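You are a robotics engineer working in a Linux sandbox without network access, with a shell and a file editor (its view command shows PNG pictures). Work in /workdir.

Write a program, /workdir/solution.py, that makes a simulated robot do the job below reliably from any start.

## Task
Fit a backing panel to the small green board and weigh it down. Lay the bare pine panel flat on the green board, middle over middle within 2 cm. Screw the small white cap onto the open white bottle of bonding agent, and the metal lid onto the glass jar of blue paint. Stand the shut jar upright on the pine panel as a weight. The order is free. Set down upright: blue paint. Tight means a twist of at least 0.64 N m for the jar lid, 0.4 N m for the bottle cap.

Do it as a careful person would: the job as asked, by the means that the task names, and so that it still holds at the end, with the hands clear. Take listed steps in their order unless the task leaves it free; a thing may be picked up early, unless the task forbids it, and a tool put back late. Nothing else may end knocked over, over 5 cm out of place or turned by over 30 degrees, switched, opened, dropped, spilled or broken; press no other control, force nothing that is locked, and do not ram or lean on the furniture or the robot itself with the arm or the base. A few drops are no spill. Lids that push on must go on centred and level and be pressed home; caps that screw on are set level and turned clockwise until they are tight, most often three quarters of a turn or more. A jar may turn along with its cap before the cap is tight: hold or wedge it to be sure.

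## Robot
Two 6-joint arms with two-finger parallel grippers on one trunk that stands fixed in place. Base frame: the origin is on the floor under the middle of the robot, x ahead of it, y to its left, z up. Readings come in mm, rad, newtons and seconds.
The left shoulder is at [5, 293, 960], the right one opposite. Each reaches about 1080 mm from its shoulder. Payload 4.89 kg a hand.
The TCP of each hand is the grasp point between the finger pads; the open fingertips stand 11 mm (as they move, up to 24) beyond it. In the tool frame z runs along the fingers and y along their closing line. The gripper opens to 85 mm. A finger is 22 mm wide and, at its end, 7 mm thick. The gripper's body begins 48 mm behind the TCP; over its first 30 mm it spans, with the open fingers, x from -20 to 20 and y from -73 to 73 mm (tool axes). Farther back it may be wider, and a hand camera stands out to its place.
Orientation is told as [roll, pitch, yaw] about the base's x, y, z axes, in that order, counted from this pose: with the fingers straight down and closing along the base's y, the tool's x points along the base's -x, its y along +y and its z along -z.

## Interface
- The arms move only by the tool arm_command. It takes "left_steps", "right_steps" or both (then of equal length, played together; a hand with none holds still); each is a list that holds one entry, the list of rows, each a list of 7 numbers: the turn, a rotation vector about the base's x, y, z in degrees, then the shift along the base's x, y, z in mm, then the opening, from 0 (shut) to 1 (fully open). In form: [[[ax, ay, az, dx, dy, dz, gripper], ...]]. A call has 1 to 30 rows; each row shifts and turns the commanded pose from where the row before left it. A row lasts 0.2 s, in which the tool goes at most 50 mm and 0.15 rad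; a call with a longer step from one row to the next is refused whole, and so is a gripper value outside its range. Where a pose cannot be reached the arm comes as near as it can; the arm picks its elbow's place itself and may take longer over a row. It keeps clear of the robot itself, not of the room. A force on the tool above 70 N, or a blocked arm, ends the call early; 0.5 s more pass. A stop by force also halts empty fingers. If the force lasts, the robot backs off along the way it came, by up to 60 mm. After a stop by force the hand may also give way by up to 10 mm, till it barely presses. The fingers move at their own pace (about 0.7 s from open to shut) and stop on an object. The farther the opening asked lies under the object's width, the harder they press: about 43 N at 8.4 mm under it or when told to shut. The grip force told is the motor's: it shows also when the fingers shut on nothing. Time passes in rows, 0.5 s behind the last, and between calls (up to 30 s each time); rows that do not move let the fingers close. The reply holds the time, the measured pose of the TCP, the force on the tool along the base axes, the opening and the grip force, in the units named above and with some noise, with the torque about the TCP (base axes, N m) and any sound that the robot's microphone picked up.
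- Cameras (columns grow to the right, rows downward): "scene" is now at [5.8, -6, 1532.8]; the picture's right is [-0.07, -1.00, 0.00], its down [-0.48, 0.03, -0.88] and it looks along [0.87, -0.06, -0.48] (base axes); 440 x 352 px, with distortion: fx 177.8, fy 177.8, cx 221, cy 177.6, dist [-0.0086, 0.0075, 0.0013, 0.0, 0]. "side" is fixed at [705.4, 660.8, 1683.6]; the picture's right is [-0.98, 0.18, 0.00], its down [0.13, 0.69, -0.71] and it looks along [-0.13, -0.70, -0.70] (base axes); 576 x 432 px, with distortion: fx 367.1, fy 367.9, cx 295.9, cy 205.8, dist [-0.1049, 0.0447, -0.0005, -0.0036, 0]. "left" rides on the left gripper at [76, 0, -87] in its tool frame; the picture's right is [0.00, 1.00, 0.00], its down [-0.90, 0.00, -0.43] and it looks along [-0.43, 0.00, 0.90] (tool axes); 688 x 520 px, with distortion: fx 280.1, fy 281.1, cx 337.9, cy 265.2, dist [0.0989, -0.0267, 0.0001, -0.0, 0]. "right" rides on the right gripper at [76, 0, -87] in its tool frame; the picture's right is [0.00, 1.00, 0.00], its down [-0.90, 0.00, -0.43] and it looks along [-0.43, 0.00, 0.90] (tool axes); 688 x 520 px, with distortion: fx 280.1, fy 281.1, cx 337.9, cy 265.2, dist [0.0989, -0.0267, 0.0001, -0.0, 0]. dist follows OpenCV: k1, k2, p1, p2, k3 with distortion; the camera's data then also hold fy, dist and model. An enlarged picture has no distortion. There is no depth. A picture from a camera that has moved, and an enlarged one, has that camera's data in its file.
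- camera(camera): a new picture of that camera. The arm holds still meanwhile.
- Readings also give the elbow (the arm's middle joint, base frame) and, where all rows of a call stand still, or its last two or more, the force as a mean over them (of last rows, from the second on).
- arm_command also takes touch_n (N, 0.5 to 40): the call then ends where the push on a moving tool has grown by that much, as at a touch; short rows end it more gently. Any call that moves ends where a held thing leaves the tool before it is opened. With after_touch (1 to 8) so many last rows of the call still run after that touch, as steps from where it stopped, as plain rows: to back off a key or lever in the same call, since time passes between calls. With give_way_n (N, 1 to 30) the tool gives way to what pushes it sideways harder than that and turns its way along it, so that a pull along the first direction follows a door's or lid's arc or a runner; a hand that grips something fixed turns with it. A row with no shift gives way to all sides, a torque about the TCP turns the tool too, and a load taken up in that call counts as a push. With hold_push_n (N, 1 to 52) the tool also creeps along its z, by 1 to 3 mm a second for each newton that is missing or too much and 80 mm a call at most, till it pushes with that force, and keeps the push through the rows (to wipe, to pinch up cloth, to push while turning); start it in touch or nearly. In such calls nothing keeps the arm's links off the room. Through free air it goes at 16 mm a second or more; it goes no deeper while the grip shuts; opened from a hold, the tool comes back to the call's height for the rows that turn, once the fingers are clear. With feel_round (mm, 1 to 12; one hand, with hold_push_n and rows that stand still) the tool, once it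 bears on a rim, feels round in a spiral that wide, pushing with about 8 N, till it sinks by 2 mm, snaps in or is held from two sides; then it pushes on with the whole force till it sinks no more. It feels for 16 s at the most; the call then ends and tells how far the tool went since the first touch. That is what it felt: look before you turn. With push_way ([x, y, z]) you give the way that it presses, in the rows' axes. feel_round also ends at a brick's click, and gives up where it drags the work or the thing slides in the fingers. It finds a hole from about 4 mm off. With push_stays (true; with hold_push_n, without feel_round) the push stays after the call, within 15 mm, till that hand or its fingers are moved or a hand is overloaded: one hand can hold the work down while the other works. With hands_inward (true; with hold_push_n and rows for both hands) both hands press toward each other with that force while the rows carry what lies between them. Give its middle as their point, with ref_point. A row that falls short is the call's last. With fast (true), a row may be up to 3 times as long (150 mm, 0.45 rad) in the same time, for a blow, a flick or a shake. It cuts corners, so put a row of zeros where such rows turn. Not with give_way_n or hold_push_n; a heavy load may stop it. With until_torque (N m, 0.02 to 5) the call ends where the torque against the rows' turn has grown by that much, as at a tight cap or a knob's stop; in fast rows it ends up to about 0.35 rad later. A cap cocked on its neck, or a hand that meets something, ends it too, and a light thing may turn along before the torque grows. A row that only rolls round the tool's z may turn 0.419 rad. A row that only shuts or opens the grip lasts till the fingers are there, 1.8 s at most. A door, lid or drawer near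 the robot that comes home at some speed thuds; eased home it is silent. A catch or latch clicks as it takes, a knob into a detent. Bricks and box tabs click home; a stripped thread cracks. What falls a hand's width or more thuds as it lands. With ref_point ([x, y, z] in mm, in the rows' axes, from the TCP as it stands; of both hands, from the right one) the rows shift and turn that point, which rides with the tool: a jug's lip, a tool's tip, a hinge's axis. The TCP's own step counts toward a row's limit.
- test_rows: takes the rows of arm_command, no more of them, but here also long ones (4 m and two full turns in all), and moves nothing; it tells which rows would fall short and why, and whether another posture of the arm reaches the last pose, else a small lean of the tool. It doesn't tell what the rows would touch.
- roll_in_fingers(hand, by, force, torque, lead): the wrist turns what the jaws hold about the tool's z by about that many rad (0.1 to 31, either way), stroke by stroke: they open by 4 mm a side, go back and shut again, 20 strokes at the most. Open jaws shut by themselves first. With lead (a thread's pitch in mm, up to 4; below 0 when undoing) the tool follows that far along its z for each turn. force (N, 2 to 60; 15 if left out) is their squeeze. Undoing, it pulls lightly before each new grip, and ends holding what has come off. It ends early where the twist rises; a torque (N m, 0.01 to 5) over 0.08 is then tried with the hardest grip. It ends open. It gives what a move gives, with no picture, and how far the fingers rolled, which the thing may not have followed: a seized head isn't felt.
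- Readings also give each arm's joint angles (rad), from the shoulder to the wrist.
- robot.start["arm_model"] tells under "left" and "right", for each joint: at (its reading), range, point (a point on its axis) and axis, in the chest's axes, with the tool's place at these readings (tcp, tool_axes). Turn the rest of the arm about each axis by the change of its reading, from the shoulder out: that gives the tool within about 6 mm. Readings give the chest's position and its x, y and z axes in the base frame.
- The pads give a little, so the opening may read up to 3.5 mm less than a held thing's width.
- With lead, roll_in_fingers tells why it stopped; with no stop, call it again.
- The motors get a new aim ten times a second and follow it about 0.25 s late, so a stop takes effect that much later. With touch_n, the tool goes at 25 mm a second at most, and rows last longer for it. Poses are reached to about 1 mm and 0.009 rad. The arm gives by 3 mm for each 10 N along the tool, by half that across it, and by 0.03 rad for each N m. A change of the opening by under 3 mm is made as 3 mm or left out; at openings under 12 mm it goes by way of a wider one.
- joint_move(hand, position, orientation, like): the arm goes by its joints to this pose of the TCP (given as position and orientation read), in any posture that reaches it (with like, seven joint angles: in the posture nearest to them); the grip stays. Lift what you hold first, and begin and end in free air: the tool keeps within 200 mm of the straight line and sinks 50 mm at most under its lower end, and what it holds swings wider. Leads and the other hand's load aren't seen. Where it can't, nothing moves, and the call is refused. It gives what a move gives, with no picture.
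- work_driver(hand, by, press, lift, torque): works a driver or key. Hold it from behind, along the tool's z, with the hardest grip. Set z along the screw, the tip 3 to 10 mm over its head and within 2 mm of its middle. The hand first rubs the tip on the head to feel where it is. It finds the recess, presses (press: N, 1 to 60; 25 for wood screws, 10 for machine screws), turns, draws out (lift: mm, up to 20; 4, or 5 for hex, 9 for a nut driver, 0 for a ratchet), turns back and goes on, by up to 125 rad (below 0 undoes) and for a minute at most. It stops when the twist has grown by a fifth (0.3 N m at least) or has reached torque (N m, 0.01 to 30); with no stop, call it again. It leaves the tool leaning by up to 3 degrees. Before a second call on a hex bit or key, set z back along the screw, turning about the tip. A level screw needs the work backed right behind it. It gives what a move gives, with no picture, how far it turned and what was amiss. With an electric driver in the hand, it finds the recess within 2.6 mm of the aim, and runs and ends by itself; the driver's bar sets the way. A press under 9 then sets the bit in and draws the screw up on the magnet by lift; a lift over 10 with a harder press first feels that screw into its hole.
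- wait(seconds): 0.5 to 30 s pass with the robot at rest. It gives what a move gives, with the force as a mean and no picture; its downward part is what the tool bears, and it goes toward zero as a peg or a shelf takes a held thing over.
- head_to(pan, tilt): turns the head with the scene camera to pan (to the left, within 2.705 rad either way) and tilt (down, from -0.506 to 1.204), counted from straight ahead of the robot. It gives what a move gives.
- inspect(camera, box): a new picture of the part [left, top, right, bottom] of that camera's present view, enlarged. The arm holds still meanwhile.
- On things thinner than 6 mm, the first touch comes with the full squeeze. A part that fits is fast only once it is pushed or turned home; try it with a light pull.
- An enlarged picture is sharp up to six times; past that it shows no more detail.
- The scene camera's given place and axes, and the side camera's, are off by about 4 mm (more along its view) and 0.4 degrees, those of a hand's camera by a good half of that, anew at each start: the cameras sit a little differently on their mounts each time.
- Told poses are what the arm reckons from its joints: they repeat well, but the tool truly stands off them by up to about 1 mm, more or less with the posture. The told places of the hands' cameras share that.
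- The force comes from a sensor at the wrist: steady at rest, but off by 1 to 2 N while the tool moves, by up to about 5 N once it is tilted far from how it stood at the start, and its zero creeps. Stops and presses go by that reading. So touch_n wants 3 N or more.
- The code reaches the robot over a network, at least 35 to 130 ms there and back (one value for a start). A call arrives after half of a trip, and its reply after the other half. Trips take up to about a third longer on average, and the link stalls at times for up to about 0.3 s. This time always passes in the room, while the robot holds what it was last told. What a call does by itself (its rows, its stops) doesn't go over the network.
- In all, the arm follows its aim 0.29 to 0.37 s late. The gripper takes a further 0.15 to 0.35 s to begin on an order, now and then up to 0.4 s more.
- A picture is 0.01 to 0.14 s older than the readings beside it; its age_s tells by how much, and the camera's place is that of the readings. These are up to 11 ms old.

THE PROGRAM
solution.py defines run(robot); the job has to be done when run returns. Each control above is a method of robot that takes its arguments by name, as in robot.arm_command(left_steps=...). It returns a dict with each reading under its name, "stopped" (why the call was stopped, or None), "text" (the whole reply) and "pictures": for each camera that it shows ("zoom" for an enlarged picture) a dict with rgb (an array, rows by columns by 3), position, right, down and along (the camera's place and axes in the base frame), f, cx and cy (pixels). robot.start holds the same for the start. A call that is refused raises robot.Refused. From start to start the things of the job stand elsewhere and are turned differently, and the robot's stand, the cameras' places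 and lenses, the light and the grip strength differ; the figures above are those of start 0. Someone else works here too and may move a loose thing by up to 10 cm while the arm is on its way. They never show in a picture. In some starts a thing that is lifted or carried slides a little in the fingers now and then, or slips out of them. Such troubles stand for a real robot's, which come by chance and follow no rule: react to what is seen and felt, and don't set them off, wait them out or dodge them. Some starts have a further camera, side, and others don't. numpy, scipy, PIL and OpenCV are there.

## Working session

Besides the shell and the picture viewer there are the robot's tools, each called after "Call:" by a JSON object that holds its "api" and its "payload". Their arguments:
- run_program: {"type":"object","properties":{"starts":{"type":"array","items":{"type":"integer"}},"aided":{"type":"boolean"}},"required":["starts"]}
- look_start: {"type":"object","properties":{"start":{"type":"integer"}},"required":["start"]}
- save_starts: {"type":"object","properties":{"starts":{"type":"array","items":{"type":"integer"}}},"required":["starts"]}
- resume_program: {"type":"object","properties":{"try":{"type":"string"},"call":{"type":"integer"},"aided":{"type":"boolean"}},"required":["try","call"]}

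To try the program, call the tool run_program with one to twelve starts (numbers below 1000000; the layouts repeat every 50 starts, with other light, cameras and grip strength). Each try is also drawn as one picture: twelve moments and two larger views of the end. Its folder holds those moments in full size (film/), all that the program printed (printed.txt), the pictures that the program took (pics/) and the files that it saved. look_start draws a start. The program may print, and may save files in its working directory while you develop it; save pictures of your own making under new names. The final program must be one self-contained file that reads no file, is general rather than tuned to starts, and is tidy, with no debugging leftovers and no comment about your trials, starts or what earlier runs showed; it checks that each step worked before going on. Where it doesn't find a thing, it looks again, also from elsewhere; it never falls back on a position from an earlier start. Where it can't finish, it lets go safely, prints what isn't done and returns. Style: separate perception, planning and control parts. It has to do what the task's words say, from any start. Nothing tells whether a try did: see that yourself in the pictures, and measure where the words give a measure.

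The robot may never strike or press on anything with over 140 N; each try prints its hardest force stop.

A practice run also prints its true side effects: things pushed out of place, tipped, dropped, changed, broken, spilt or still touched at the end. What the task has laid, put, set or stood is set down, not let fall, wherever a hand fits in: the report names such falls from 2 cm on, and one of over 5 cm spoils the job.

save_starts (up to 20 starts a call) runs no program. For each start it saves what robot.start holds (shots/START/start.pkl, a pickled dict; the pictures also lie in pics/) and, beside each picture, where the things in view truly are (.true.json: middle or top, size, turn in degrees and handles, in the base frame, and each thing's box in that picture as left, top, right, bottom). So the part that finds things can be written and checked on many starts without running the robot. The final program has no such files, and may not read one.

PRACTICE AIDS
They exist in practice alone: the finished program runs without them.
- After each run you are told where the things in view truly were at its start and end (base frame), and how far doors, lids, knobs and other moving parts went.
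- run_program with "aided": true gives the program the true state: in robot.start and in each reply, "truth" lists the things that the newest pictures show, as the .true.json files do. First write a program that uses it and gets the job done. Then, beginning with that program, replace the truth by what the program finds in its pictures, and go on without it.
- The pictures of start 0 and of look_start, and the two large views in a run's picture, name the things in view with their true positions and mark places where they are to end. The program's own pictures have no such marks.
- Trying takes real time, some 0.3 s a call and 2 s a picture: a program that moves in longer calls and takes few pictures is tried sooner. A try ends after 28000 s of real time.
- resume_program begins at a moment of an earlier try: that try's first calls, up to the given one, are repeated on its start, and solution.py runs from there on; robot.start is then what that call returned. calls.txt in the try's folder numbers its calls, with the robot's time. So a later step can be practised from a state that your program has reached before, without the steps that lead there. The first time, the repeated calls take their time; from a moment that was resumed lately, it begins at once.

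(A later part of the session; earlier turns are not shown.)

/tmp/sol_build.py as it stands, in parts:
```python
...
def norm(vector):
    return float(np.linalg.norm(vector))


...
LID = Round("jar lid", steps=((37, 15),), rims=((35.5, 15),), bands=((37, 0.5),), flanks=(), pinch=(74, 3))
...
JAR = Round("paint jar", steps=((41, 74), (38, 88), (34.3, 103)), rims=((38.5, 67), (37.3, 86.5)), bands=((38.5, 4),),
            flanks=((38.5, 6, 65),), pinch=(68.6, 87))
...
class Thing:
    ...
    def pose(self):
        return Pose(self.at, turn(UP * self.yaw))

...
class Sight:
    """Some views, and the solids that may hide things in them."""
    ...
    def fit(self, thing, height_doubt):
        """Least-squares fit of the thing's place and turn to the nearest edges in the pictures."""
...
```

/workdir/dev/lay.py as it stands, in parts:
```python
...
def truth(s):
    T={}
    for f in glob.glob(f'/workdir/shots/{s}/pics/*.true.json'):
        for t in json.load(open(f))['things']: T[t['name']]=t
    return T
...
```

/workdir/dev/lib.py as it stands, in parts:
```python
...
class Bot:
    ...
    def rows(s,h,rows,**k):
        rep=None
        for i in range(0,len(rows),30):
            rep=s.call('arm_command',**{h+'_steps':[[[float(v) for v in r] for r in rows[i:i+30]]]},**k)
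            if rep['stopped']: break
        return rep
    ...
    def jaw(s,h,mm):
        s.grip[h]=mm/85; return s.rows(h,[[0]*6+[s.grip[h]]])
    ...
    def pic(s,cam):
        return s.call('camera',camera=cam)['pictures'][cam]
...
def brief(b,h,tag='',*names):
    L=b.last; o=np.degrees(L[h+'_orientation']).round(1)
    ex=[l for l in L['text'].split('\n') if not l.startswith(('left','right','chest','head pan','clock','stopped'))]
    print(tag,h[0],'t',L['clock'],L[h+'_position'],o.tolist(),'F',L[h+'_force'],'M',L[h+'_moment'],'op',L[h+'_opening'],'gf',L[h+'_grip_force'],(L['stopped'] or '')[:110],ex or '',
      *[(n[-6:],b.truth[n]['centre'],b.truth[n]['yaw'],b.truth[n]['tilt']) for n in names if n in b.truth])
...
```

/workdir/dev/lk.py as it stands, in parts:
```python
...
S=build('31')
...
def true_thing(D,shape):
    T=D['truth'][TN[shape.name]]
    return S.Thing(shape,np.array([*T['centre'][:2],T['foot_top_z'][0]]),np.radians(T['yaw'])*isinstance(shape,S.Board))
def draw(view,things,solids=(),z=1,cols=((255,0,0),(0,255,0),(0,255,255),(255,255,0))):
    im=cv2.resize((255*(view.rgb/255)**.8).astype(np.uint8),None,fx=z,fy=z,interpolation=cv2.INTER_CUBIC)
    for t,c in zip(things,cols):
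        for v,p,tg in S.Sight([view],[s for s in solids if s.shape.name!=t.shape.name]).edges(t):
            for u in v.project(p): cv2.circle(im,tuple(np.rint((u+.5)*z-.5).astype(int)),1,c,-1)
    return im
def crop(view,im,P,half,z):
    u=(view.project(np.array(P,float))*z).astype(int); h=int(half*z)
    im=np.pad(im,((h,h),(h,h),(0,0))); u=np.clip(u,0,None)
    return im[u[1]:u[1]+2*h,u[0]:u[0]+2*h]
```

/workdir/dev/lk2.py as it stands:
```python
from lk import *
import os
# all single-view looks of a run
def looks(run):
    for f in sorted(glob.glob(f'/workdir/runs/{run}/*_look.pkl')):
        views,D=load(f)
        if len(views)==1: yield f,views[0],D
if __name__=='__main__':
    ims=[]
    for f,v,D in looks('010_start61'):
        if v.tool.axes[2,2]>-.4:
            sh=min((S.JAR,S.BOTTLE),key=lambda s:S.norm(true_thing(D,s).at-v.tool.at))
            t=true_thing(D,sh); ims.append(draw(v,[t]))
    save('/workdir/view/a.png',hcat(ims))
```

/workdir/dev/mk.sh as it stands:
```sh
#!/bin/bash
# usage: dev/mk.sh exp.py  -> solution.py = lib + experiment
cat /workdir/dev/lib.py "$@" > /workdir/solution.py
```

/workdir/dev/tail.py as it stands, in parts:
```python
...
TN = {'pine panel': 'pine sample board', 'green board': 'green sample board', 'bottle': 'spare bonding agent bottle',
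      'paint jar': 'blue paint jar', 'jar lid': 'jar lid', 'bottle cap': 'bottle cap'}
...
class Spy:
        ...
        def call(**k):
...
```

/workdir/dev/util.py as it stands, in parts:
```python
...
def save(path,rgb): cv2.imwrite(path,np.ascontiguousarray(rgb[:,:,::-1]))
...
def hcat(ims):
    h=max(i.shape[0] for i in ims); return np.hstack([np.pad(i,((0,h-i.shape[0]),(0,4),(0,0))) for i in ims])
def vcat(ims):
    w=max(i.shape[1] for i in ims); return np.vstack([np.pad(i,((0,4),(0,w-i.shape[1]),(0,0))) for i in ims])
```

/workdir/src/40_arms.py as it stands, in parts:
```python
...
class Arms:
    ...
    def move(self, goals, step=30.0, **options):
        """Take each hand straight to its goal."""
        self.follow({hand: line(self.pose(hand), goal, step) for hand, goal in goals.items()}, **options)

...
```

View /workdir/view/a.png

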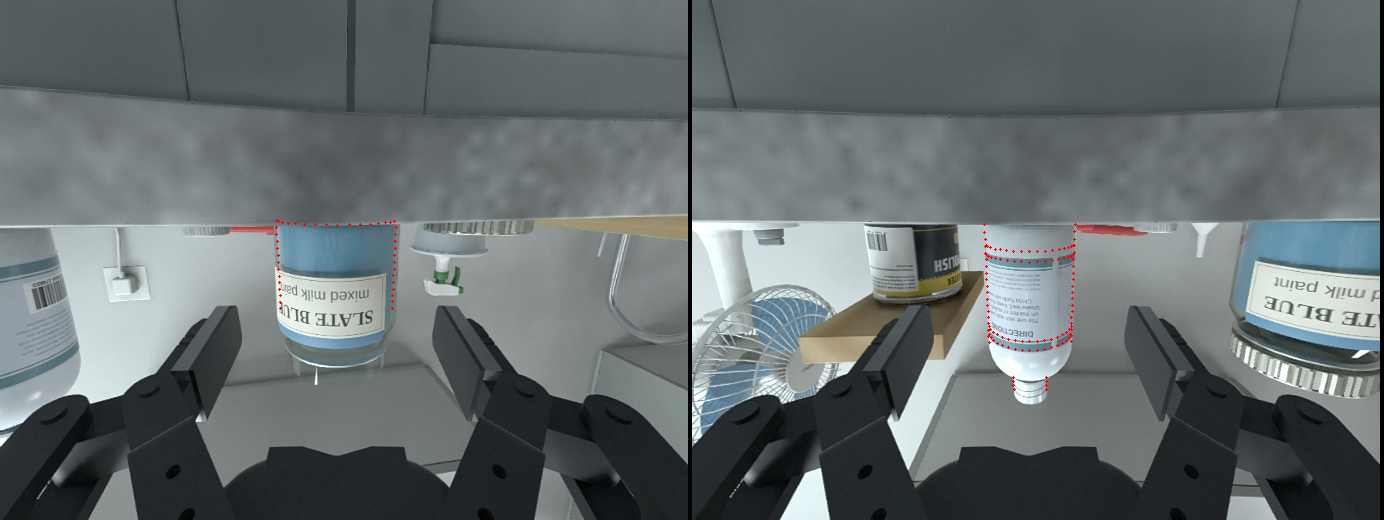

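```bash
cd /workdir/runs; sed -n '/STEP carry paint jar \[798/,/^SURVEY #133/p' 010_start51/printed.txt | grep -v "^  [a-z]" | cut -c1-190 | grep -v " r6 \| r13 "; sed -n '175,182p' 010_start51/printed.txt | cut -c1-200; sed -n '/STEP carry paint jar \[608/,/^SURVEY/p' 010_start0/printed.txt | cut -c1-150 | grep "^   #" | head -12
```

```text
STEP carry paint jar [798.9   73.82 909.59] -> [609.   -90.   910.02] left lean 15
   #47 t97 l19 [779.4, 79.0, 1083.0] F[0.2, 1.3, -0.4] M-0.04 op85.1 g0.1 q0.01   
   #49 t98 l2 [780.6, 80.2, 1082.9] F[-0.3, 1.0, -0.4] M-0.01 op85.1 g0.0 q0.01   
   #50 t102 l15 [798.9, 76.2, 1016.4] F[0.3, 0.6, 0.2] M-0.01 op85.1 g0.1 q0.01 {'touch_n': 8}  
   #51 t103 l2 [799.1, 75.2, 1015.1] F[0.9, 0.7, -0.6] M-0.02 op85.1 g0.1 q0.01   
   #52 t104 l2 [798.1, 75.2, 1016.1] F[0.2, 1.0, -0.6] M-0.02 op85.1 g0.1 q0.02   
   #53 t107 l1 [798.2, 75.2, 1016.2] F[0.5, 1.2, -0.3] M-0.05 op66.4 g36.4 q0.02   
   #54 t112 l20 [607.1, -89.6, 1031.0] F[2.7, 2.3, 2.8] M-0.02 op65.6 g36.6 q0.33   
      truth:  paint jar [799.0, 75.0, 961.0] -> [608.0, -88.0, 963.0] tilt 3
   #55 t113 l2 [606.6, -88.9, 1030.8] F[3.6, 2.4, 10.6] M-0.03 op65.6 g36.3 q0.33   
   #56 t114 l16 [607.5, -89.1, 1030.6] F[1.9, 1.8, -0.1] M-0.03 op65.6 g36.1 q0.33 {'touch_n': 4} stopped in row 4 (left hand): the force on the tool changed by as much as was asked; the com
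   #57 t116 l1 [606.1, -88.4, 1030.8] F[0.8, 0.4, -1.1] M-0.01 op85.1 g0.0 q0.33   
   #58 t118 l8 [589.2, -83.6, 1098.8] F[0.3, 0.0, -1.2] M0.0 op85.1 g0.0 q0.34   
   #59 t123 l22 [399.9, 429.6, 1229.1] F[0.8, 0.3, -0.4] M-0.02 op85.1 g0.1 q-0.45   
SURVEY #68 t131 level 910.0 cpu 4.3  
STEP shut paint jar
   #70 t146 r27 [527.1, -101.2, 955.0] F[-1.1, 0.9, 1.1] M-0.17 op85.1 g0.1 q0.07   
   #72 t147 r2 [523.8, -103.3, 955.1] F[-0.8, 0.7, 1.1] M-0.15 op85.1 g0.0 q0.07   
   #73 t151 r17 [601.8, -88.7, 955.1] F[-1.7, 0.3, 1.2] M-0.12 op85.1 g0.0 q0.06 {'touch_n': 8}  
   #74 t154 r1 [601.6, -88.4, 955.3] F[-1.1, 0.7, 2.1] M-0.15 op81.3 g36.4 q0.06   
   #75 t158 l16 [629.7, 200.5, 997.9] F[0.3, 0.2, 0.2] M0.02 op85.1 g0.0 q1.46   
   #77 t159 l2 [629.6, 199.4, 998.8] F[0.4, 0.1, -0.3] M0.0 op85.1 g0.1 q1.46   
   #78 t163 l16 [629.7, 199.4, 928.6] F[0.2, 0.6, 0.2] M0.0 op85.1 g0.0 q1.46 {'touch_n': 8}  
   #79 t165 l1 [629.8, 199.4, 928.8] F[0.8, -0.8, 1.9] M-0.02 op73.3 g35.9 q1.46   
   #80 t169 l18 [573.7, -44.8, 1061.9] F[0.3, 1.0, -0.2] M-0.01 op73.3 g36.9 q2.72   
      truth: jar lid [630.0, 200.0, 918.0] -> [573.0, -44.0, 1051.0] tilt 0
   #82 t171 l3 [610.0, -87.1, 1062.4] F[0.1, 0.8, -0.4] M-0.01 op73.3 g36.4 q2.74   
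      truth: jar lid [573.0, -44.0, 1051.0] -> [609.0, -87.0, 1051.0] tilt 0
   #84 t172 l4 [609.9, -86.9, 1037.4] F[-0.2, -0.5, -0.2] M0.0 op73.3 g36.2 q2.74   
      truth: jar lid [609.0, -87.0, 1051.0] -> [609.0, -87.0, 1026.0] tilt 0
   #85 t176 l16 [609.3, -87.5, 1023.3] F[0.0, -0.9, 0.6] M-0.03 op72.8 g35.9 q2.74 {'touch_n': 4} stopped in row 15 (left hand): the force on the tool changed by as much as was asked; the co
touch depth 9.060818450768693
   #86 t178 l1 [609.1, -87.4, 1023.3] F[0.1, 0.9, -0.6] M0.01 op73.3 g3.4 q2.75   
   #87 t184 l29 [609.4, -87.0, 1018.2] F[-0.8, 2.5, 0.2] M-0.74 op72.8 g16.9 q-1.64 {'hold_push_n': 6, 'until_torque': 0.2} stopped in row 26 (left hand): the torque grew by the amount asked
depth 14.160818450768602
   #88 t185 l1 [609.4, -87.0, 1018.2] F[-0.1, 0.5, 0.2] M0.0 op85.1 g0.1 q-1.61   
   #89 t186 l3 [609.4, -87.0, 1018.3] F[0.0, 0.3, -0.7] M0.0 op85.1 g0.0 q-1.51   
   #90 t188 l1 [609.4, -87.1, 1018.6] F[0.3, 0.4, -1.1] M-0.03 op73.9 g36.5 q-1.51   
   #91 t190 l4 [609.4, -87.0, 1018.6] F[-0.9, 1.2, -0.3] M0.23 op73.9 g37.0 q-1.52   
   #92 t191 l4 [609.5, -87.2, 1018.6] F[0.5, -0.6, -0.8] M0.67 op73.9 g36.1 q-1.54   
   #93 t193 l4 [609.5, -87.2, 1018.6] F[-0.2, 0.2, -0.5] M0.66 op73.9 g36.1 q-1.54   
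   #94 t195 l4 [609.5, -87.2, 1018.6] F[0.1, 0.2, -1.0] M0.69 op73.9 g36.3 q-1.56   
   #95 t196 l4 [609.5, -87.2, 1018.6] F[-0.1, 0.2, -0.8] M0.73 op73.9 g36.4 q-1.56   
   #96 t198 l4 [609.5, -87.2, 1018.6] F[0.0, 0.0, -0.4] M0.79 op73.9 g36.8 q-1.58   
   #97 t199 l4 [609.5, -87.2, 1018.7] F[-0.1, 0.1, -0.8] M0.7 op73.9 g36.3 q-1.58   
   #98 t201 l4 [609.5, -87.2, 1018.7] F[-0.1, -0.4, -0.6] M0.78 op73.9 g36.4 q-1.59   
   #99 t202 l4 [609.4, -87.3, 1018.7] F[-0.6, -0.2, -0.8] M0.77 op73.9 g36.3 q-1.59   
   #100 t204 l4 [609.4, -87.3, 1018.7] F[-0.5, 0.4, -0.3] M0.74 op73.9 g36.1 q-1.60   
   #101 t206 l4 [609.4, -87.3, 1018.7] F[0.0, -0.4, 2.0] M0.82 op73.9 g36.5 q-1.61   
   #102 t207 l4 [609.4, -87.3, 1018.7] F[0.6, -0.1, 2.1] M0.79 op73.9 g36.0 q-1.61   
   #103 t209 l4 [609.3, -87.2, 1019.1] F[0.6, -0.6, 2.6] M0.85 op73.9 g36.7 q-1.62   
   #104 t210 l4 [609.1, -87.7, 1019.1] F[1.3, -2.3, 2.0] M0.68 op73.9 g36.3 q-1.64   
   #105 t212 l4 [609.1, -87.7, 1019.2] F[-1.3, -3.0, 2.9] M0.6 op73.6 g36.0 q-1.65   
   #106 t213 l4 [608.8, -88.2, 1019.0] F[-1.0, -3.5, 3.7] M0.61 op73.6 g35.5 q-1.66   
   #107 t215 l4 [608.5, -88.5, 1019.0] F[-1.7, -2.5, 3.8] M0.61 op73.6 g34.7 q-1.68   
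   #108 t216 l4 [608.1, -89.0, 1019.3] F[-2.3, -3.0, 3.0] M0.35 op73.3 g33.9 q-1.70   
   #109 t218 l4 [608.3, -88.8, 1019.4] F[-3.8, -3.9, 3.0] M0.56 op73.3 g33.8 q-1.72   
   #110 t220 l4 [608.4, -88.5, 1019.3] F[-2.3, -2.0, 2.4] M0.63 op72.8 g33.1 q-1.74   
   #111 t221 l4 [608.5, -88.5, 1019.3] F[-2.3, -1.9, 2.0] M0.72 op72.8 g32.5 q-1.74   
   #112 t223 l4 [608.3, -88.4, 1019.1] F[-2.5, -1.8, 2.3] M0.74 op72.8 g32.9 q-1.75   
   #113 t224 l4 [608.4, -88.3, 1019.1] F[-2.4, -2.1, 2.0] M0.81 op72.8 g32.0 q-1.76   
   #114 t226 l4 [608.5, -88.2, 1019.0] F[-2.3, -2.3, 2.0] M0.85 op72.8 g32.1 q-1.77   
   #115 t227 l4 [608.6, -88.2, 1019.0] F[-2.6, -2.2, 1.8] M0.79 op72.8 g31.9 q-1.77   
   #116 t229 l4 [608.7, -88.3, 1019.0] F[-3.0, -2.7, 2.0] M0.82 op72.8 g32.3 q-1.78   
   #117 t230 l4 [608.7, -88.1, 1019.0] F[-2.3, -2.3, 0.8] M0.87 op72.8 g32.2 q-1.79   
torques [0.   0.23 0.67 0.66 0.69 0.73 0.79 0.7  0.78 0.77 0.74 0.82 0.79 0.85 0.68 0.6  0.61 0.61 0.35 0.56 0.63 0.72 0.74 0.81 0.85 0.79 0.82 0.87]
   #118 t232 l2 [608.7, -88.4, 1018.9] F[-3.0, -2.5, 1.2] M0.34 op72.8 g31.9 q-1.77   
   #119 t233 l1 [608.5, -88.4, 1018.9] F[0.5, 0.3, -1.2] M-0.01 op85.1 g0.0 q-1.77   
   #120 t236 l9 [609.1, -86.9, 1088.9] F[-0.1, 0.4, -0.4] M0.01 op85.1 g0.0 q-1.78   
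   #121 t237 r1 [601.8, -88.4, 955.4] F[-1.1, 0.3, 1.3] M-0.09 op85.1 g0.1 q0.06   
   #122 t240 r10 [522.8, -102.4, 954.8] F[-0.4, 0.2, 1.3] M-0.07 op85.1 g0.2 q0.07   
   #123 t245 l22 [400.0, 429.5, 1229.9] F[0.3, 0.5, -0.2] M0.01 op85.1 g0.0 q-0.43   
   #124 t252 r28 [399.5, -429.1, 1230.6] F[0.3, -0.1, -0.5] M0.0 op85.1 g0.0 q-0.43   
SURVEY #133 t259 level 910.0 cpu 4.1  
  track pine panel moved [  1.86 -12.91  -0.  ] support 0.14 err [-57.14 -18.91  -0.58] dyaw 71.6
  track pine panel moved [ 8.69 -6.01 -0.02] support 0.75 err [ 0.69 -0.01 -0.6 ] dyaw 0.7
   #143 t291 l2 [636.1, 325.8, 1062.7] F[-0.6, 0.4, -5.8] M0.0 op72.8 g36.4 q-0.59   
   #144 t294 l16 [636.0, 325.2, 1053.1] F[0.0, 0.2, -5.1] M0.01 op72.8 g36.5 q-0.59 {'touch_n': 4} stopped in row 12 (left hand): the force on the tool changed by as much as was asked; the commanded p
   #145 t296 l1 [635.9, 324.8, 1053.3] F[-0.1, -1.0, -1.1] M0.01 op85.1 g0.0 q-0.59   
   #146 t298 l8 [635.5, 325.1, 1122.6] F[0.4, 0.5, -0.6] M0.01 op85.1 g0.2 q-0.59   
   #147 t301 l10 [400.8, 429.9, 1230.5] F[0.9, 0.3, -0.7] M0.01 op85.1 g0.0 q-0.43   
   #148 t303 l6 [599.1, 339.5, 1230.1] F[-0.5, 1.3, -1.2] M-0.02 op85.1 g0.1 q-0.11 r6 [599.7, -339.6, 1230.1] F[-0.2, -0.3, -0.1] M-0.01 op85.1 g0.0 q-0.11   
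   #128 t258 l18 [608.4, 32.9, 1085.3] F[-1.2, 0.1, 0.2] M-0.02 op85.2 g0.1 q-0.37   
   #130 t259 l2 [606.5, 32.6, 1084.0] F[-2.0, 0.1, -0.3] M0.0 op85.2 g0.0 q-0.38   
   #131 t263 l15 [606.6, 32.4, 1014.6] F[-1.3, -0.1, 0.2] M0.01 op85.2 g0.1 q-0.37 {'touch_n': 8}  
   #132 t265 l1 [606.3, 32.5, 1014.8] F[-1.6, -0.1, 0.3] M0.0 op73.2 g41.6 q-0.37   
   #133 t270 l18 [620.1, 249.5, 1063.8] F[-2.1, -0.3, -5.8] M-0.01 op73.2 g42.1 q-0.72   
   #135 t271 l2 [620.2, 248.4, 1063.0] F[-2.0, -0.2, -6.1] M-0.01 op73.2 g41.8 q-0.72   
   #136 t274 l16 [620.1, 248.5, 1052.4] F[-1.3, -0.4, -5.6] M0.0 op73.2 g41.6 q-0.72 {'touch_n': 4} stopped in row 12 (left hand): the force on the to
   #137 t275 l1 [620.2, 248.5, 1052.6] F[-1.4, -0.5, 0.3] M-0.02 op84.8 g0.1 q-0.72   
   #138 t278 l8 [619.4, 248.7, 1122.9] F[-1.5, 0.0, -0.9] M-0.01 op84.8 g0.0 q-0.72   
   #139 t280 l10 [400.6, 429.4, 1229.5] F[-1.2, 0.0, 0.1] M0.0 op84.8 g0.1 q-0.43   
   #140 t282 l6 [599.5, 340.5, 1230.6] F[-1.5, -1.5, -0.4] M0.08 op84.8 g0.0 q-0.11 r6 [599.7, -339.5, 1229.8] F[0.4, 0.0, -0.8] M-0.02 op85.2 g0.0 q-
   #143 t284 l6 [620.2, 134.9, 1229.4] F[-1.6, -1.3, -0.8] M0.08 op84.8 g0.1 q0.28 r6 [620.2, -134.7, 1229.6] F[0.5, -0.1, -1.2] M0.0 op85.2 g0.1 q0.2
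```

```bash
cd /workdir; sed -n '205,212p' runs/010_start61/calls.txt | cut -c1-200; cat > dev/e8.py <<'EOF'
def run(robot):
    b=Bot(robot); b.pic('left'); b.call('wait',seconds=.5); b.grip['left']=0
    brief(b,'left','start',JAR,PINE,GREEN)
    for op in (70,73,76,79,82,85):
        b.jaw('left',op); brief(b,'left',op,JAR,PINE)
        b.call('wait',seconds=1); brief(b,'left','wait',JAR,PINE)
    b.move('left',b.pose('left')[0]+Z*70,step=10); brief(b,'left','up',JAR,PINE)
    for k in range(4):
        b.call('wait',seconds=3); brief(b,'left','wait',JAR,PINE,GREEN)
EOF
dev/mk.sh dev/e8.py
```

```text
205 433.2 s arm_command
206 433.3 s camera
207 434.9 s arm_command
208 437.7 s arm_command
209 439.0 s arm_command
210 441.4 s arm_command
211 444.1 s arm_command
212 446.1 s arm_command
```

Call:
{"api": "resume_program", "payload": {"try": "010_start61", "call": 208, "aided": true}}

```text
start 61: the program ran to its end; ended at 475 s after 19 calls; force stops 0; side effects: spare bonding agent was pushed out of place; picture: runs/011_start61/film.png
truly, at the start (base frame, mm): pine sample board middle [670.0, -200.0, 994.0], turned 180.0 degrees; green sample board middle [650.0, 350.0, 919.0], turned -180.0 degrees; spare bonding agent bottle middle [609.0, -99.0, 976.0], turned 60.0 degrees; blue paint jar middle [919.0, 110.0, 961.0], turned -64.0 degrees
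truly, at the end (base frame, mm): pine sample board middle [651.0, 349.0, 938.0], turned -180.0 degrees; green sample board middle [650.0, 350.0, 919.0], turned -180.0 degrees; spare bonding agent bottle middle [719.0, -30.0, 976.0], turned 60.0 degrees; blue paint jar middle [654.0, 348.0, 999.0], turned -63.0 degrees; jar lid middle [654.0, 348.0, 1047.0], turned 167.0 degrees; sponge middle [658.0, 470.0, 926.0]; grey mixing cup middle [858.0, 320.0, 948.0], turned 180.0 degrees; top right counter drawer middle [786.0, 340.0, 779.0], slid to 0.0 (shut 0.0, open 475.0); bottle cap middle [719.0, -30.0, 1040.0], turned -29.0 degrees; cleaner spray bottle trigger middle [1038.0, 461.0, 1090.0], turned to -0.0 degrees (shut 0.0, open 20.0); cleaner spray bottle middle [1038.0, 430.0, 1022.0], turned -90.0 degrees; wax polish tin lid middle [670.0, -200.0, 983.0], turned 180.0 degrees; funnel middle [1048.0, 280.0, 972.0], turned -180.0 degrees
truly, parts that move: desk fan vanes turns from 0 (shut) to 180 (open) degrees: 0 at the start, 0 to 0 on the way, 0 at the end; desk fan speed dial turns from 0 (shut) to 120 (open) degrees: 0 at the start, 0 to 0 on the way, 0 at the end; top right counter drawer slides from 0 (shut) to 475 (open) mm: 0 at the start, 0 to 0 on the way, 0 at the end; cleaner spray bottle trigger turns from 0 (shut) to 20 (open) degrees: -0 at the start, -0 to -0 on the way, -0 at the end; second right counter drawer slides from 0 (shut) to 475 (open) mm: 0 at the start, 0 to 0 on the way, 0 at the end; left counter cupboard door turns from 0 (shut) to 94 (open) degrees: 0 at the start, 0 to 0 on the way, 0 at the end
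5 gf 0.1   ('nt jar', [654.0, 348.0, 999.0], -63.0, 0) (' board', [651.0, 349.0, 938.0], -180.0, 0)
79 l t 450.2 [652.1, 348.2, 1052.9] [0.1, 0.0, 14.9] F [0.6, -0.1, -0.6] M [-0.01, 0.09, 0.01] op 79.2 gf 0.1   ('nt jar', [654.0, 348.0, 999.0], -63.0, 0) (' board', [651.0, 349.0, 938.0], -180.0, 0)
wait l t 451.8 [652.1, 348.2, 1052.9] [0.1, 0.0, 14.9] F [0.6, 0.1, -0.5] M [-0.05, 0.07, 0.0] op 79.2 gf 0.0   ('nt jar', [654.0, 348.0, 999.0], -63.0, 0) (' board', [651.0, 349.0, 938.0], -180.0, 0)
82 l t 453.4 [652.1, 348.2, 1052.9] [0.1, 0.0, 14.9] F [0.6, 0.1, -0.5] M [-0.05, 0.08, 0.01] op 82.3 gf 0.1   ('nt jar', [654.0, 348.0, 999.0], -63.0, 0) (' board', [651.0, 349.0, 938.0], -180.0, 0)
wait l t 455.0 [652.1, 348.2, 1052.9] [0.1, 0.0, 14.9] F [0.6, -0.1, -0.8] M [-0.02, 0.07, 0.01] op 82.3 gf 0.0   ('nt jar', [654.0, 348.0, 999.0], -63.0, 0) (' board', [651.0, 349.0, 938.0], -180.0, 0)
85 l t 456.6 [652.1, 348.2, 1052.9] [0.1, 0.0, 14.9] F [0.7, -0.1, -0.4] M [-0.02, 0.1, 0.01] op 85.3 gf 0.0   ('nt jar', [654.0, 348.0, 999.0], -63.0, 0) (' board', [651.0, 349.0, 938.0], -180.0, 0)
wait l t 458.2 [652.1, 348.2, 1052.9] [0.1, 0.0, 14.9] F [0.8, 0.0, -0.6] M [-0.03, 0.11, 0.01] op 85.3 gf 0.0   ('nt jar', [654.0, 348.0, 999.0], -63.0, 0) (' board', [651.0, 349.0, 938.0], -180.0, 0)
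up l t 460.5 [651.9, 348.2, 1122.4] [0.1, 0.0, 14.9] F [0.6, -0.5, -1.1] M [0.08, 0.07, -0.03] op 85.3 gf 0.1   ('nt jar', [654.0, 348.0, 999.0], -63.0, 0) (' board', [651.0, 349.0, 938.0], -180.0, 0)
wait l t 464.1 [651.9, 348.2, 1122.2] [0.1, 0.0, 14.9] F [0.5, -0.3, -1.2] M [0.06, 0.07, -0.03] op 85.3 gf 0.0   ('nt jar', [654.0, 348.0, 999.0], -63.0, 0) (' board', [651.0, 349.0, 938.0], -180.0, 0) (' board', [650.0, 350.0, 919.0], -180.0, 0)
wait l t 467.7 [651.9, 348.2, 1122.2] [0.1, 0.0, 14.9] F [0.5, -0.3, -1.0] M [0.05, 0.06, -0.02] op 85.3 gf 0.0   ('nt jar', [654.0, 348.0, 999.0], -63.0, 0) (' board', [651.0, 349.0, 938.0], -180.0, 0) (' board', [650.0, 350.0, 919.0], -180.0, 0)
wait l t 471.4 [651.9, 348.2, 1122.2] [0.1, 0.0, 14.9] F [0.6, -0.2, -1.2] M [0.04, 0.08, -0.02] op 85.3 gf 0.0   ('nt jar', [654.0, 348.0, 999.0], -63.0, 0) (' board', [651.0, 349.0, 938.0], -180.0, 0) (' board', [650.0, 350.0, 919.0], -180.0, 0)
wait l t 475.0 [651.9, 348.2, 1122.2] [0.1, 0.0, 14.9] F [0.4, -0.4, -1.1] M [0.06, 0.07, -0.03] op 85.3 gf 0.0   ('nt jar', [654.0, 348.0, 999.0], -63.0, 0) (' board', [651.0, 349.0, 938.0], -180.0, 0) (' board', [650.0, 350.0, 919.0], -180.0, 0)
```

```bash
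cd /workdir; head -6 runs/011_start61/printed.txt | cut -c1-250; sed -n '203,210p' runs/010_start61/calls.txt; grep "#20[7-9]\|#21[01]" runs/010_start61/printed.txt | cut -c1-420
cat > dev/e8.py <<'EOF'
def run(robot):
    b=Bot(robot); b.pic('left'); b.grip['left']=0
    b.jaw('left',85); brief(b,'left','open',JAR,PINE)
    b.call('wait',seconds=.5); brief(b,'left','wait',JAR,PINE); b.pic('left')
    for k in range(4):
        b.move('left',b.pose('left')[0]+Z*10,step=10); brief(b,'left','up',JAR,PINE)
    for k in range(2):
        b.call('wait',seconds=3); brief(b,'left','wait',JAR,PINE)
EOF
dev/mk.sh dev/e8.py
```

```text
start l t 438.9 [651.7, 348.1, 1052.8] [0.1, 0.0, 14.9] F [0.7, 0.2, -6.3] M [-0.02, 0.1, -0.01] op 73.1 gf 38.4   ('nt jar', [653.0, 348.0, 1000.0], -65.0, 0) (' board', [651.0, 348.0, 938.0], -180.0, 0) (' board', [650.0, 350.0, 919.0], -180.0, 0)
70 l t 440.5 [651.8, 348.2, 1052.4] [0.1, 0.0, 14.9] F [0.9, 0.3, -5.0] M [0.0, 0.13, -0.02] op 73.1 gf 20.5   ('nt jar', [653.0, 348.0, 999.0], -64.0, 0) (' board', [651.0, 348.0, 938.0], -180.0, 0)
wait l t 442.1 [651.8, 348.2, 1052.4] [0.1, 0.0, 14.9] F [0.8, 0.4, -4.9] M [0.01, 0.13, -0.02] op 73.1 gf 20.0   ('nt jar', [653.0, 348.0, 999.0], -64.0, 0) (' board', [651.0, 348.0, 938.0], -180.0, 0)
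73 l t 443.7 [652.1, 348.0, 1053.1] [0.1, 0.0, 14.9] F [1.1, -1.3, 0.1] M [-0.07, 0.07, 0.0] op 73.1 gf 0.7   ('nt jar', [654.0, 348.0, 999.0], -63.0, 0) (' board', [651.0, 349.0, 938.0], -180.0, 0)
wait l t 445.3 [652.1, 348.1, 1052.9] [0.1, 0.0, 14.9] F [1.0, -1.4, -0.1] M [-0.05, 0.06, 0.0] op 73.1 gf 0.8   ('nt jar', [654.0, 348.0, 999.0], -63.0, 0) (' board', [651.0, 349.0, 938.0], -180.0, 0)
76 l t 446.9 [652.1, 348.2, 1052.9] [0.1, 0.0, 14.9] F [0.5, -0.1, -0.3] M [-0.02, 0.07, 0.01] op 76.5 gf 0.1   ('nt jar', [654.0, 348.0, 999.0], -63.0, 0) (' board', [651.0, 349.0, 938.0], -180.0, 0)
203 426.0 s arm_command
204 428.2 s arm_command
205 433.2 s arm_command
206 433.3 s camera
207 434.9 s arm_command
208 437.7 s arm_command
209 439.0 s arm_command
210 441.4 s arm_command
   #207 t435 l2 [651.8, 348.5, 1062.1] F[0.3, -0.1, -6.6] M-0.01 op73.1 g38.2 q0.15   
   #208 t438 l16 [652.2, 349.1, 1052.7] F[0.5, 0.7, -5.7] M-0.01 op73.1 g38.3 q0.15 {'touch_n': 4} stopped in row 11 (left hand): the force on the tool changed by as much as was asked; the commanded pose now lies on the row's line, as far along as t 
   #209 t439 l1 [651.8, 349.2, 1052.9] F[0.1, 1.9, -1.2] M-0.04 op85.3 g0.4 q0.15   
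   #210 t441 l8 [651.6, 348.3, 1123.0] F[0.5, 0.0, -0.7] M-0.02 op85.3 g0.1 q0.15   
   #211 t444 l10 [399.7, 430.2, 1229.7] F[1.5, -0.5, -1.0] M0.0 op85.3 g0.1 q-0.44   
```

Call:
{"api": "resume_program", "payload": {"try": "010_start61", "call": 208, "aided": true}}

```text
start 61: the program ran to its end; ended at 452 s after 10 calls; force stops 0; side effects: spare bonding agent was pushed out of place; picture: runs/012_start61/film.png
truly, at the start (base frame, mm): pine sample board middle [670.0, -200.0, 994.0], turned 180.0 degrees; green sample board middle [650.0, 350.0, 919.0], turned -180.0 degrees; spare bonding agent bottle middle [609.0, -99.0, 976.0], turned 60.0 degrees; blue paint jar middle [919.0, 110.0, 961.0], turned -64.0 degrees
truly, at the end (base frame, mm): pine sample board middle [651.0, 348.0, 938.0], turned -180.0 degrees; green sample board middle [650.0, 350.0, 919.0], turned -180.0 degrees; spare bonding agent bottle middle [719.0, -30.0, 976.0], turned 60.0 degrees; blue paint jar middle [653.0, 350.0, 999.0], turned -64.0 degrees; jar lid middle [653.0, 350.0, 1047.0], turned 166.0 degrees; sponge middle [658.0, 470.0, 926.0]; grey mixing cup middle [858.0, 320.0, 948.0], turned 180.0 degrees; top right counter drawer middle [786.0, 340.0, 779.0], slid to 0.0 (shut 0.0, open 475.0); bottle cap middle [719.0, -30.0, 1040.0], turned -29.0 degrees; cleaner spray bottle trigger middle [1038.0, 461.0, 1090.0], turned to -0.0 degrees (shut 0.0, open 20.0); cleaner spray bottle middle [1038.0, 430.0, 1022.0], turned -90.0 degrees; wax polish tin lid middle [670.0, -200.0, 983.0], turned 180.0 degrees; funnel middle [1048.0, 280.0, 972.0], turned -180.0 degrees
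truly, parts that move: top right counter drawer slides from 0 (shut) to 475 (open) mm: 0 at the start, 0 to 0 on the way, 0 at the end; cleaner spray bottle trigger turns from 0 (shut) to 20 (open) degrees: -0 at the start, -0 to -0 on the way, -0 at the end; second right counter drawer slides from 0 (shut) to 475 (open) mm: 0 at the start, 0 to 0 on the way, 0 at the end
open l t 439.1 [651.5, 349.0, 1052.6] [0.1, 0.1, 14.9] F [0.7, -0.3, -1.0] M [0.06, 0.09, -0.03] op 85.3 gf 0.0   ('nt jar', [653.0, 350.0, 999.0], -64.0, 0) (' board', [651.0, 348.0, 938.0], -180.0, 0)
wait l t 440.2 [651.5, 349.0, 1052.6] [0.1, 0.1, 14.9] F [0.8, -0.1, -1.1] M [0.03, 0.09, -0.02] op 85.3 gf 0.1   ('nt jar', [653.0, 350.0, 999.0], -64.0, 0) (' board', [651.0, 348.0, 938.0], -180.0, 0)
up l t 441.5 [651.3, 348.5, 1063.2] [0.1, 0.0, 14.9] F [0.4, 0.0, -1.1] M [-0.02, 0.07, -0.02] op 85.3 gf 0.0   ('nt jar', [653.0, 350.0, 999.0], -64.0, 0) (' board', [651.0, 348.0, 938.0], -180.0, 0)
up l t 442.7 [651.4, 348.4, 1072.8] [0.1, 0.1, 14.9] F [0.8, 0.2, -2.0] M [-0.05, 0.11, -0.01] op 85.3 gf 0.2   ('nt jar', [653.0, 350.0, 999.0], -64.0, 0) (' board', [651.0, 348.0, 938.0], -180.0, 0)
up l t 443.9 [651.4, 348.5, 1083.1] [0.1, 0.1, 14.9] F [-0.5, -0.1, -0.8] M [-0.01, -0.1, -0.02] op 85.3 gf 0.1   ('nt jar', [653.0, 350.0, 999.0], -64.0, 0) (' board', [651.0, 348.0, 938.0], -180.0, 0)
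up l t 445.0 [651.7, 348.7, 1092.9] [0.1, 0.1, 14.9] F [1.0, 0.6, -1.4] M [-0.1, 0.15, -0.02] op 85.3 gf 0.1   ('nt jar', [653.0, 350.0, 999.0], -64.0, 0) (' board', [651.0, 348.0, 938.0], -180.0, 0)
wait l t 448.6 [651.7, 348.7, 1092.8] [0.1, 0.1, 14.9] F [1.0, 0.5, -1.4] M [-0.07, 0.15, -0.02] op 85.3 gf 0.1   ('nt jar', [653.0, 350.0, 999.0], -64.0, 0) (' board', [651.0, 348.0, 938.0], -180.0, 0)
wait l t 452.2 [651.7, 348.7, 1092.8] [0.1, 0.1, 14.9] F [0.9, 0.7, -1.2] M [-0.1, 0.13, -0.02] op 85.3 gf 0.0   ('nt jar', [653.0, 350.0, 999.0], -64.0, 0) (' board', [651.0, 348.0, 938.0], -180.0, 0)
```

```bash
cd /workdir; cat > dev/e9.py <<'EOF'
def run(robot):
    b=Bot(robot); b.pic('left'); b.grip['left']=71.5/85
    def line(tag):
        L=b.last; print(tag,'q6 %.1f'%np.degrees(L['left_joint angles'][-1]),'z',L['left_position'][2],'M',L['left_moment'][2],'Mr',L['right_moment'][2],'F',L['left_force'],'op',L['left_opening'],L['left_grip_force'],'lid',b.truth[LID]['yaw'],b.truth[LID]['foot_top_z'][0],'jar',b.truth[JAR]['yaw'])
    b.rows('left',[[0,0,-10,0,0,0,b.grip['left']]]*20,hold_push_n=6); line('200')
    b.jaw('left',0); line('full')
    for k in range(36):
        b.rows('left',[[0,0,-3,0,0,0,0]]+[[0]*7]*2); line(k)
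        if b.last['left_moment'][2]>1.25: break
EOF
dev/mk.sh dev/e9.py
```

```text
(no output)
```

Call:
{"api": "resume_program", "payload": {"try": "010_start51", "call": 86, "aided": true}}

```text
start 51: the program ran to its end; ended at 224 s after 32 calls; force stops 0; side effects: blue jar is still touched; blue jar/cap is still touched; picture: runs/013_start51/film.png
truly, at the start (base frame, mm): pine sample board middle [670.0, -200.0, 994.0], turned 180.0 degrees; green sample board middle [685.0, 314.0, 919.0], turned 175.0 degrees; spare bonding agent bottle middle [813.0, -233.0, 976.0], turned -32.0 degrees; blue paint jar middle [799.0, 75.0, 961.0], turned -32.0 degrees
truly, at the end (base frame, mm): pine sample board middle [635.0, 326.0, 938.0], turned 173.0 degrees; green sample board middle [633.0, 326.0, 919.0], turned 173.0 degrees; spare bonding agent bottle middle [813.0, -233.0, 976.0], turned -32.0 degrees; blue paint jar middle [607.0, -88.0, 962.0], turned -37.0 degrees; jar lid middle [607.0, -88.0, 1009.0], turned -52.0 degrees; bottle cap middle [650.0, 0.0, 918.0], turned 180.0 degrees; wax polish tin middle [670.0, -200.0, 945.0], turned 180.0 degrees; wax polish tin lid middle [670.0, -200.0, 983.0], turned 180.0 degrees; left counter cupboard door middle [587.0, -111.0, 510.0], turned to 0.0 degrees (shut 0.0, open 94.0)
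truly, parts that move: desk fan vanes turns from 0 (shut) to 180 (open) degrees: 0 at the start, 0 to 0 on the way, 0 at the end; desk fan speed dial turns from 0 (shut) to 120 (open) degrees: 0 at the start, 0 to 0 on the way, 0 at the end; top right counter drawer slides from 0 (shut) to 475 (open) mm: 0 at the start, 0 to 0 on the way, 0 at the end; second right counter drawer slides from 0 (shut) to 475 (open) mm: 0 at the start, 0 to 0 on the way, 0 at the end; left counter cupboard door turns from 0 (shut) to 94 (open) degrees: 0 at the start, 0 to 0 on the way, 0 at the end
 -26.0
3 q6 -54.7 z 1018.4 M 0.08 Mr -0.18 F [0.1, 0.4, 4.9] op 73.3 35.7 lid 19.0 1002.0 jar -26.0
4 q6 -57.9 z 1018.4 M 0.07 Mr -0.19 F [-0.8, 1.4, 4.7] op 73.3 35.5 lid 16.0 1002.0 jar -26.0
5 q6 -60.5 z 1018.3 M 0.05 Mr -0.11 F [-0.7, 1.0, 6.0] op 73.3 35.8 lid 14.0 1002.0 jar -26.0
6 q6 -63.7 z 1018.3 M 0.08 Mr -0.26 F [-0.9, 0.5, 5.2] op 73.3 35.4 lid 10.0 1002.0 jar -26.0
7 q6 -67.0 z 1018.3 M 0.07 Mr -0.15 F [-1.0, 0.7, 5.0] op 73.3 35.1 lid 7.0 1002.0 jar -26.0
8 q6 -69.5 z 1018.2 M 0.06 Mr -0.21 F [-1.1, 1.2, 5.5] op 73.3 35.4 lid 5.0 1002.0 jar -26.0
9 q6 -72.7 z 1018.2 M 0.06 Mr -0.21 F [-0.6, 0.9, 5.4] op 73.3 35.2 lid 1.0 1002.0 jar -26.0
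10 q6 -75.7 z 1018.2 M 0.07 Mr -0.15 F [-1.2, 0.7, 5.6] op 73.3 35.4 lid -2.0 1002.0 jar -26.0
11 q6 -78.6 z 1018.2 M 0.08 Mr -0.21 F [-1.4, 0.4, 5.7] op 73.3 34.7 lid -5.0 1002.0 jar -26.0
12 q6 -81.8 z 1018.1 M 0.06 Mr -0.13 F [-1.1, 1.0, 5.1] op 73.3 35.4 lid -8.0 1002.0 jar -26.0
13 q6 -84.6 z 1018.1 M 0.06 Mr -0.23 F [-1.2, 0.8, 5.9] op 73.3 35.4 lid -11.0 1002.0 jar -26.0
14 q6 -87.5 z 1018.1 M 0.11 Mr -0.19 F [-0.8, 1.1, 6.2] op 73.3 35.6 lid -14.0 1002.0 jar -26.0
15 q6 -90.3 z 1018.0 M 0.21 Mr -0.21 F [-1.2, 0.4, 5.4] op 73.3 35.0 lid -16.0 1002.0 jar -26.0
16 q6 -93.1 z 1018.0 M 0.28 Mr -0.23 F [-1.0, 1.0, 5.6] op 73.3 36.1 lid -19.0 1002.0 jar -27.0
17 q6 -96.1 z 1018.0 M 0.43 Mr -0.55 F [-0.8, -0.1, 5.2] op 73.3 35.2 lid -22.0 1002.0 jar -27.0
18 q6 -98.6 z 1018.0 M 0.6 Mr -0.68 F [-0.8, -0.3, 5.2] op 73.3 35.4 lid -25.0 1002.0 jar -27.0
19 q6 -101.7 z 1017.9 M 0.73 Mr -0.91 F [-0.3, -0.3, 5.8] op 73.3 35.5 lid -28.0 1002.0 jar -27.0
20 q6 -104.1 z 1017.9 M 0.81 Mr -0.89 F [-1.3, 0.5, 5.9] op 73.3 36.1 lid -30.0 1002.0 jar -28.0
21 q6 -107.2 z 1017.9 M 0.97 Mr -1.02 F [-1.1, -0.2, 6.5] op 73.3 35.3 lid -33.0 1002.0 jar -28.0
22 q6 -110.3 z 1017.9 M 0.85 Mr -0.96 F [-2.1, -2.0, 6.0] op 73.3 36.3 lid -36.0 1002.0 jar -30.0
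23 q6 -112.6 z 1017.9 M 1.12 Mr -1.08 F [-3.6, -2.3, 5.8] op 73.3 35.4 lid -39.0 1002.0 jar -30.0
24 q6 -116.2 z 1017.7 M 0.86 Mr -0.86 F [-5.0, -1.6, 5.9] op 73.3 35.7 lid -42.0 1002.0 jar -33.0
25 q6 -119.3 z 1018.1 M 0.88 Mr -0.96 F [-6.2, -0.7, 5.3] op 73.3 35.5 lid -45.0 1001.0 jar -35.0
26 q6 -121.7 z 1018.1 M 1.18 Mr -1.1 F [-6.7, -1.1, 6.2] op 73.3 35.3 lid -48.0 1001.0 jar -36.0
27 q6 -124.6 z 1018.1 M 1.2 Mr -1.12 F [-6.2, -1.9, 5.4] op 73.3 36.1 lid -51.0 1001.0 jar -36.0
28 q6 -127.1 z 1017.9 M 1.48 Mr -1.46 F [-6.1, -1.6, 5.0] op 73.3 35.6 lid -52.0 1001.0 jar -37.0
```

```bash
cd /workdir; cat runs/013*/printed.txt | cut -c1-150
```

```text
200 q6 -42.6 z 1018.4 M 0.09 Mr -0.14 F [-1.3, 1.4, 5.8] op 73.3 17.4 lid 32.0 1002.0 jar -26.0
full q6 -42.7 z 1018.5 M 0.06 Mr -0.11 F [-1.7, 0.9, 5.0] op 73.3 35.3 lid 31.0 1002.0 jar -26.0
0 q6 -45.9 z 1018.5 M 0.09 Mr -0.14 F [-0.9, 1.5, 6.0] op 73.3 35.3 lid 28.0 1002.0 jar -26.0
1 q6 -48.5 z 1018.4 M 0.08 Mr -0.17 F [-1.5, 0.9, 5.6] op 73.3 35.5 lid 26.0 1002.0 jar -26.0
2 q6 -51.5 z 1018.4 M 0.05 Mr -0.14 F [0.1, 0.5, 4.7] op 73.3 35.2 lid 22.0 1002.0 jar -26.0
3 q6 -54.7 z 1018.4 M 0.08 Mr -0.18 F [0.1, 0.4, 4.9] op 73.3 35.7 lid 19.0 1002.0 jar -26.0
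4 q6 -57.9 z 1018.4 M 0.07 Mr -0.19 F [-0.8, 1.4, 4.7] op 73.3 35.5 lid 16.0 1002.0 jar -26.0
5 q6 -60.5 z 1018.3 M 0.05 Mr -0.11 F [-0.7, 1.0, 6.0] op 73.3 35.8 lid 14.0 1002.0 jar -26.0
6 q6 -63.7 z 1018.3 M 0.08 Mr -0.26 F [-0.9, 0.5, 5.2] op 73.3 35.4 lid 10.0 1002.0 jar -26.0
7 q6 -67.0 z 1018.3 M 0.07 Mr -0.15 F [-1.0, 0.7, 5.0] op 73.3 35.1 lid 7.0 1002.0 jar -26.0
8 q6 -69.5 z 1018.2 M 0.06 Mr -0.21 F [-1.1, 1.2, 5.5] op 73.3 35.4 lid 5.0 1002.0 jar -26.0
9 q6 -72.7 z 1018.2 M 0.06 Mr -0.21 F [-0.6, 0.9, 5.4] op 73.3 35.2 lid 1.0 1002.0 jar -26.0
10 q6 -75.7 z 1018.2 M 0.07 Mr -0.15 F [-1.2, 0.7, 5.6] op 73.3 35.4 lid -2.0 1002.0 jar -26.0
11 q6 -78.6 z 1018.2 M 0.08 Mr -0.21 F [-1.4, 0.4, 5.7] op 73.3 34.7 lid -5.0 1002.0 jar -26.0
12 q6 -81.8 z 1018.1 M 0.06 Mr -0.13 F [-1.1, 1.0, 5.1] op 73.3 35.4 lid -8.0 1002.0 jar -26.0
13 q6 -84.6 z 1018.1 M 0.06 Mr -0.23 F [-1.2, 0.8, 5.9] op 73.3 35.4 lid -11.0 1002.0 jar -26.0
14 q6 -87.5 z 1018.1 M 0.11 Mr -0.19 F [-0.8, 1.1, 6.2] op 73.3 35.6 lid -14.0 1002.0 jar -26.0
15 q6 -90.3 z 1018.0 M 0.21 Mr -0.21 F [-1.2, 0.4, 5.4] op 73.3 35.0 lid -16.0 1002.0 jar -26.0
16 q6 -93.1 z 1018.0 M 0.28 Mr -0.23 F [-1.0, 1.0, 5.6] op 73.3 36.1 lid -19.0 1002.0 jar -27.0
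17 q6 -96.1 z 1018.0 M 0.43 Mr -0.55 F [-0.8, -0.1, 5.2] op 73.3 35.2 lid -22.0 1002.0 jar -27.0
18 q6 -98.6 z 1018.0 M 0.6 Mr -0.68 F [-0.8, -0.3, 5.2] op 73.3 35.4 lid -25.0 1002.0 jar -27.0
19 q6 -101.7 z 1017.9 M 0.73 Mr -0.91 F [-0.3, -0.3, 5.8] op 73.3 35.5 lid -28.0 1002.0 jar -27.0
20 q6 -104.1 z 1017.9 M 0.81 Mr -0.89 F [-1.3, 0.5, 5.9] op 73.3 36.1 lid -30.0 1002.0 jar -28.0
21 q6 -107.2 z 1017.9 M 0.97 Mr -1.02 F [-1.1, -0.2, 6.5] op 73.3 35.3 lid -33.0 1002.0 jar -28.0
22 q6 -110.3 z 1017.9 M 0.85 Mr -0.96 F [-2.1, -2.0, 6.0] op 73.3 36.3 lid -36.0 1002.0 jar -30.0
23 q6 -112.6 z 1017.9 M 1.12 Mr -1.08 F [-3.6, -2.3, 5.8] op 73.3 35.4 lid -39.0 1002.0 jar -30.0
24 q6 -116.2 z 1017.7 M 0.86 Mr -0.86 F [-5.0, -1.6, 5.9] op 73.3 35.7 lid -42.0 1002.0 jar -33.0
25 q6 -119.3 z 1018.1 M 0.88 Mr -0.96 F [-6.2, -0.7, 5.3] op 73.3 35.5 lid -45.0 1001.0 jar -35.0
26 q6 -121.7 z 1018.1 M 1.18 Mr -1.1 F [-6.7, -1.1, 6.2] op 73.3 35.3 lid -48.0 1001.0 jar -36.0
27 q6 -124.6 z 1018.1 M 1.2 Mr -1.12 F [-6.2, -1.9, 5.4] op 73.3 36.1 lid -51.0 1001.0 jar -36.0
28 q6 -127.1 z 1017.9 M 1.48 Mr -1.46 F [-6.1, -1.6, 5.0] op 73.3 35.6 lid -52.0 1001.0 jar -37.0
```

```bash
cd /workdir/dev; cat > lk3.py <<'EOF'
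from lk2 import *
run=sys.argv[1]; ims=[]
for f,v,D in looks(run):
    if v.tool.axes[2,2]>-.4: continue
    th=[]
    for sh in (S.JAR,S.BOTTLE,S.LID,S.CAP):
        if TN[sh.name] not in D['truth']: continue
        t=true_thing(D,sh)
        h=D['things'].get(sh.name)
        if h is None: continue
        if sh is S.JAR and h[2]>104: sh=S.SHUT_JAR
        if sh is S.BOTTLE and h[2]>134: sh=S.SHUT_BOTTLE
        t=replace(t,shape=sh)
        if S.norm((t.at-v.tool.at)[:2])<70: th.append(t)
    if not th: continue
    th=[S.Sight([v],[o for o in th if o is not t]).fit(t,.1) for t in th]
    z=2
    im=draw(v,th,th,z=z); P=np.mean([t.at+S.UP*t.shape.height*.7 for t in th],0)
    ims.append(crop(v,im,P,110,z))
save('/workdir/view/a.png',vcat([hcat(ims[i:i+3]) for i in range(0,min(9,len(ims)),3)]))
EOF
python lk3.py 010_start0
```

```text
(no output)
```

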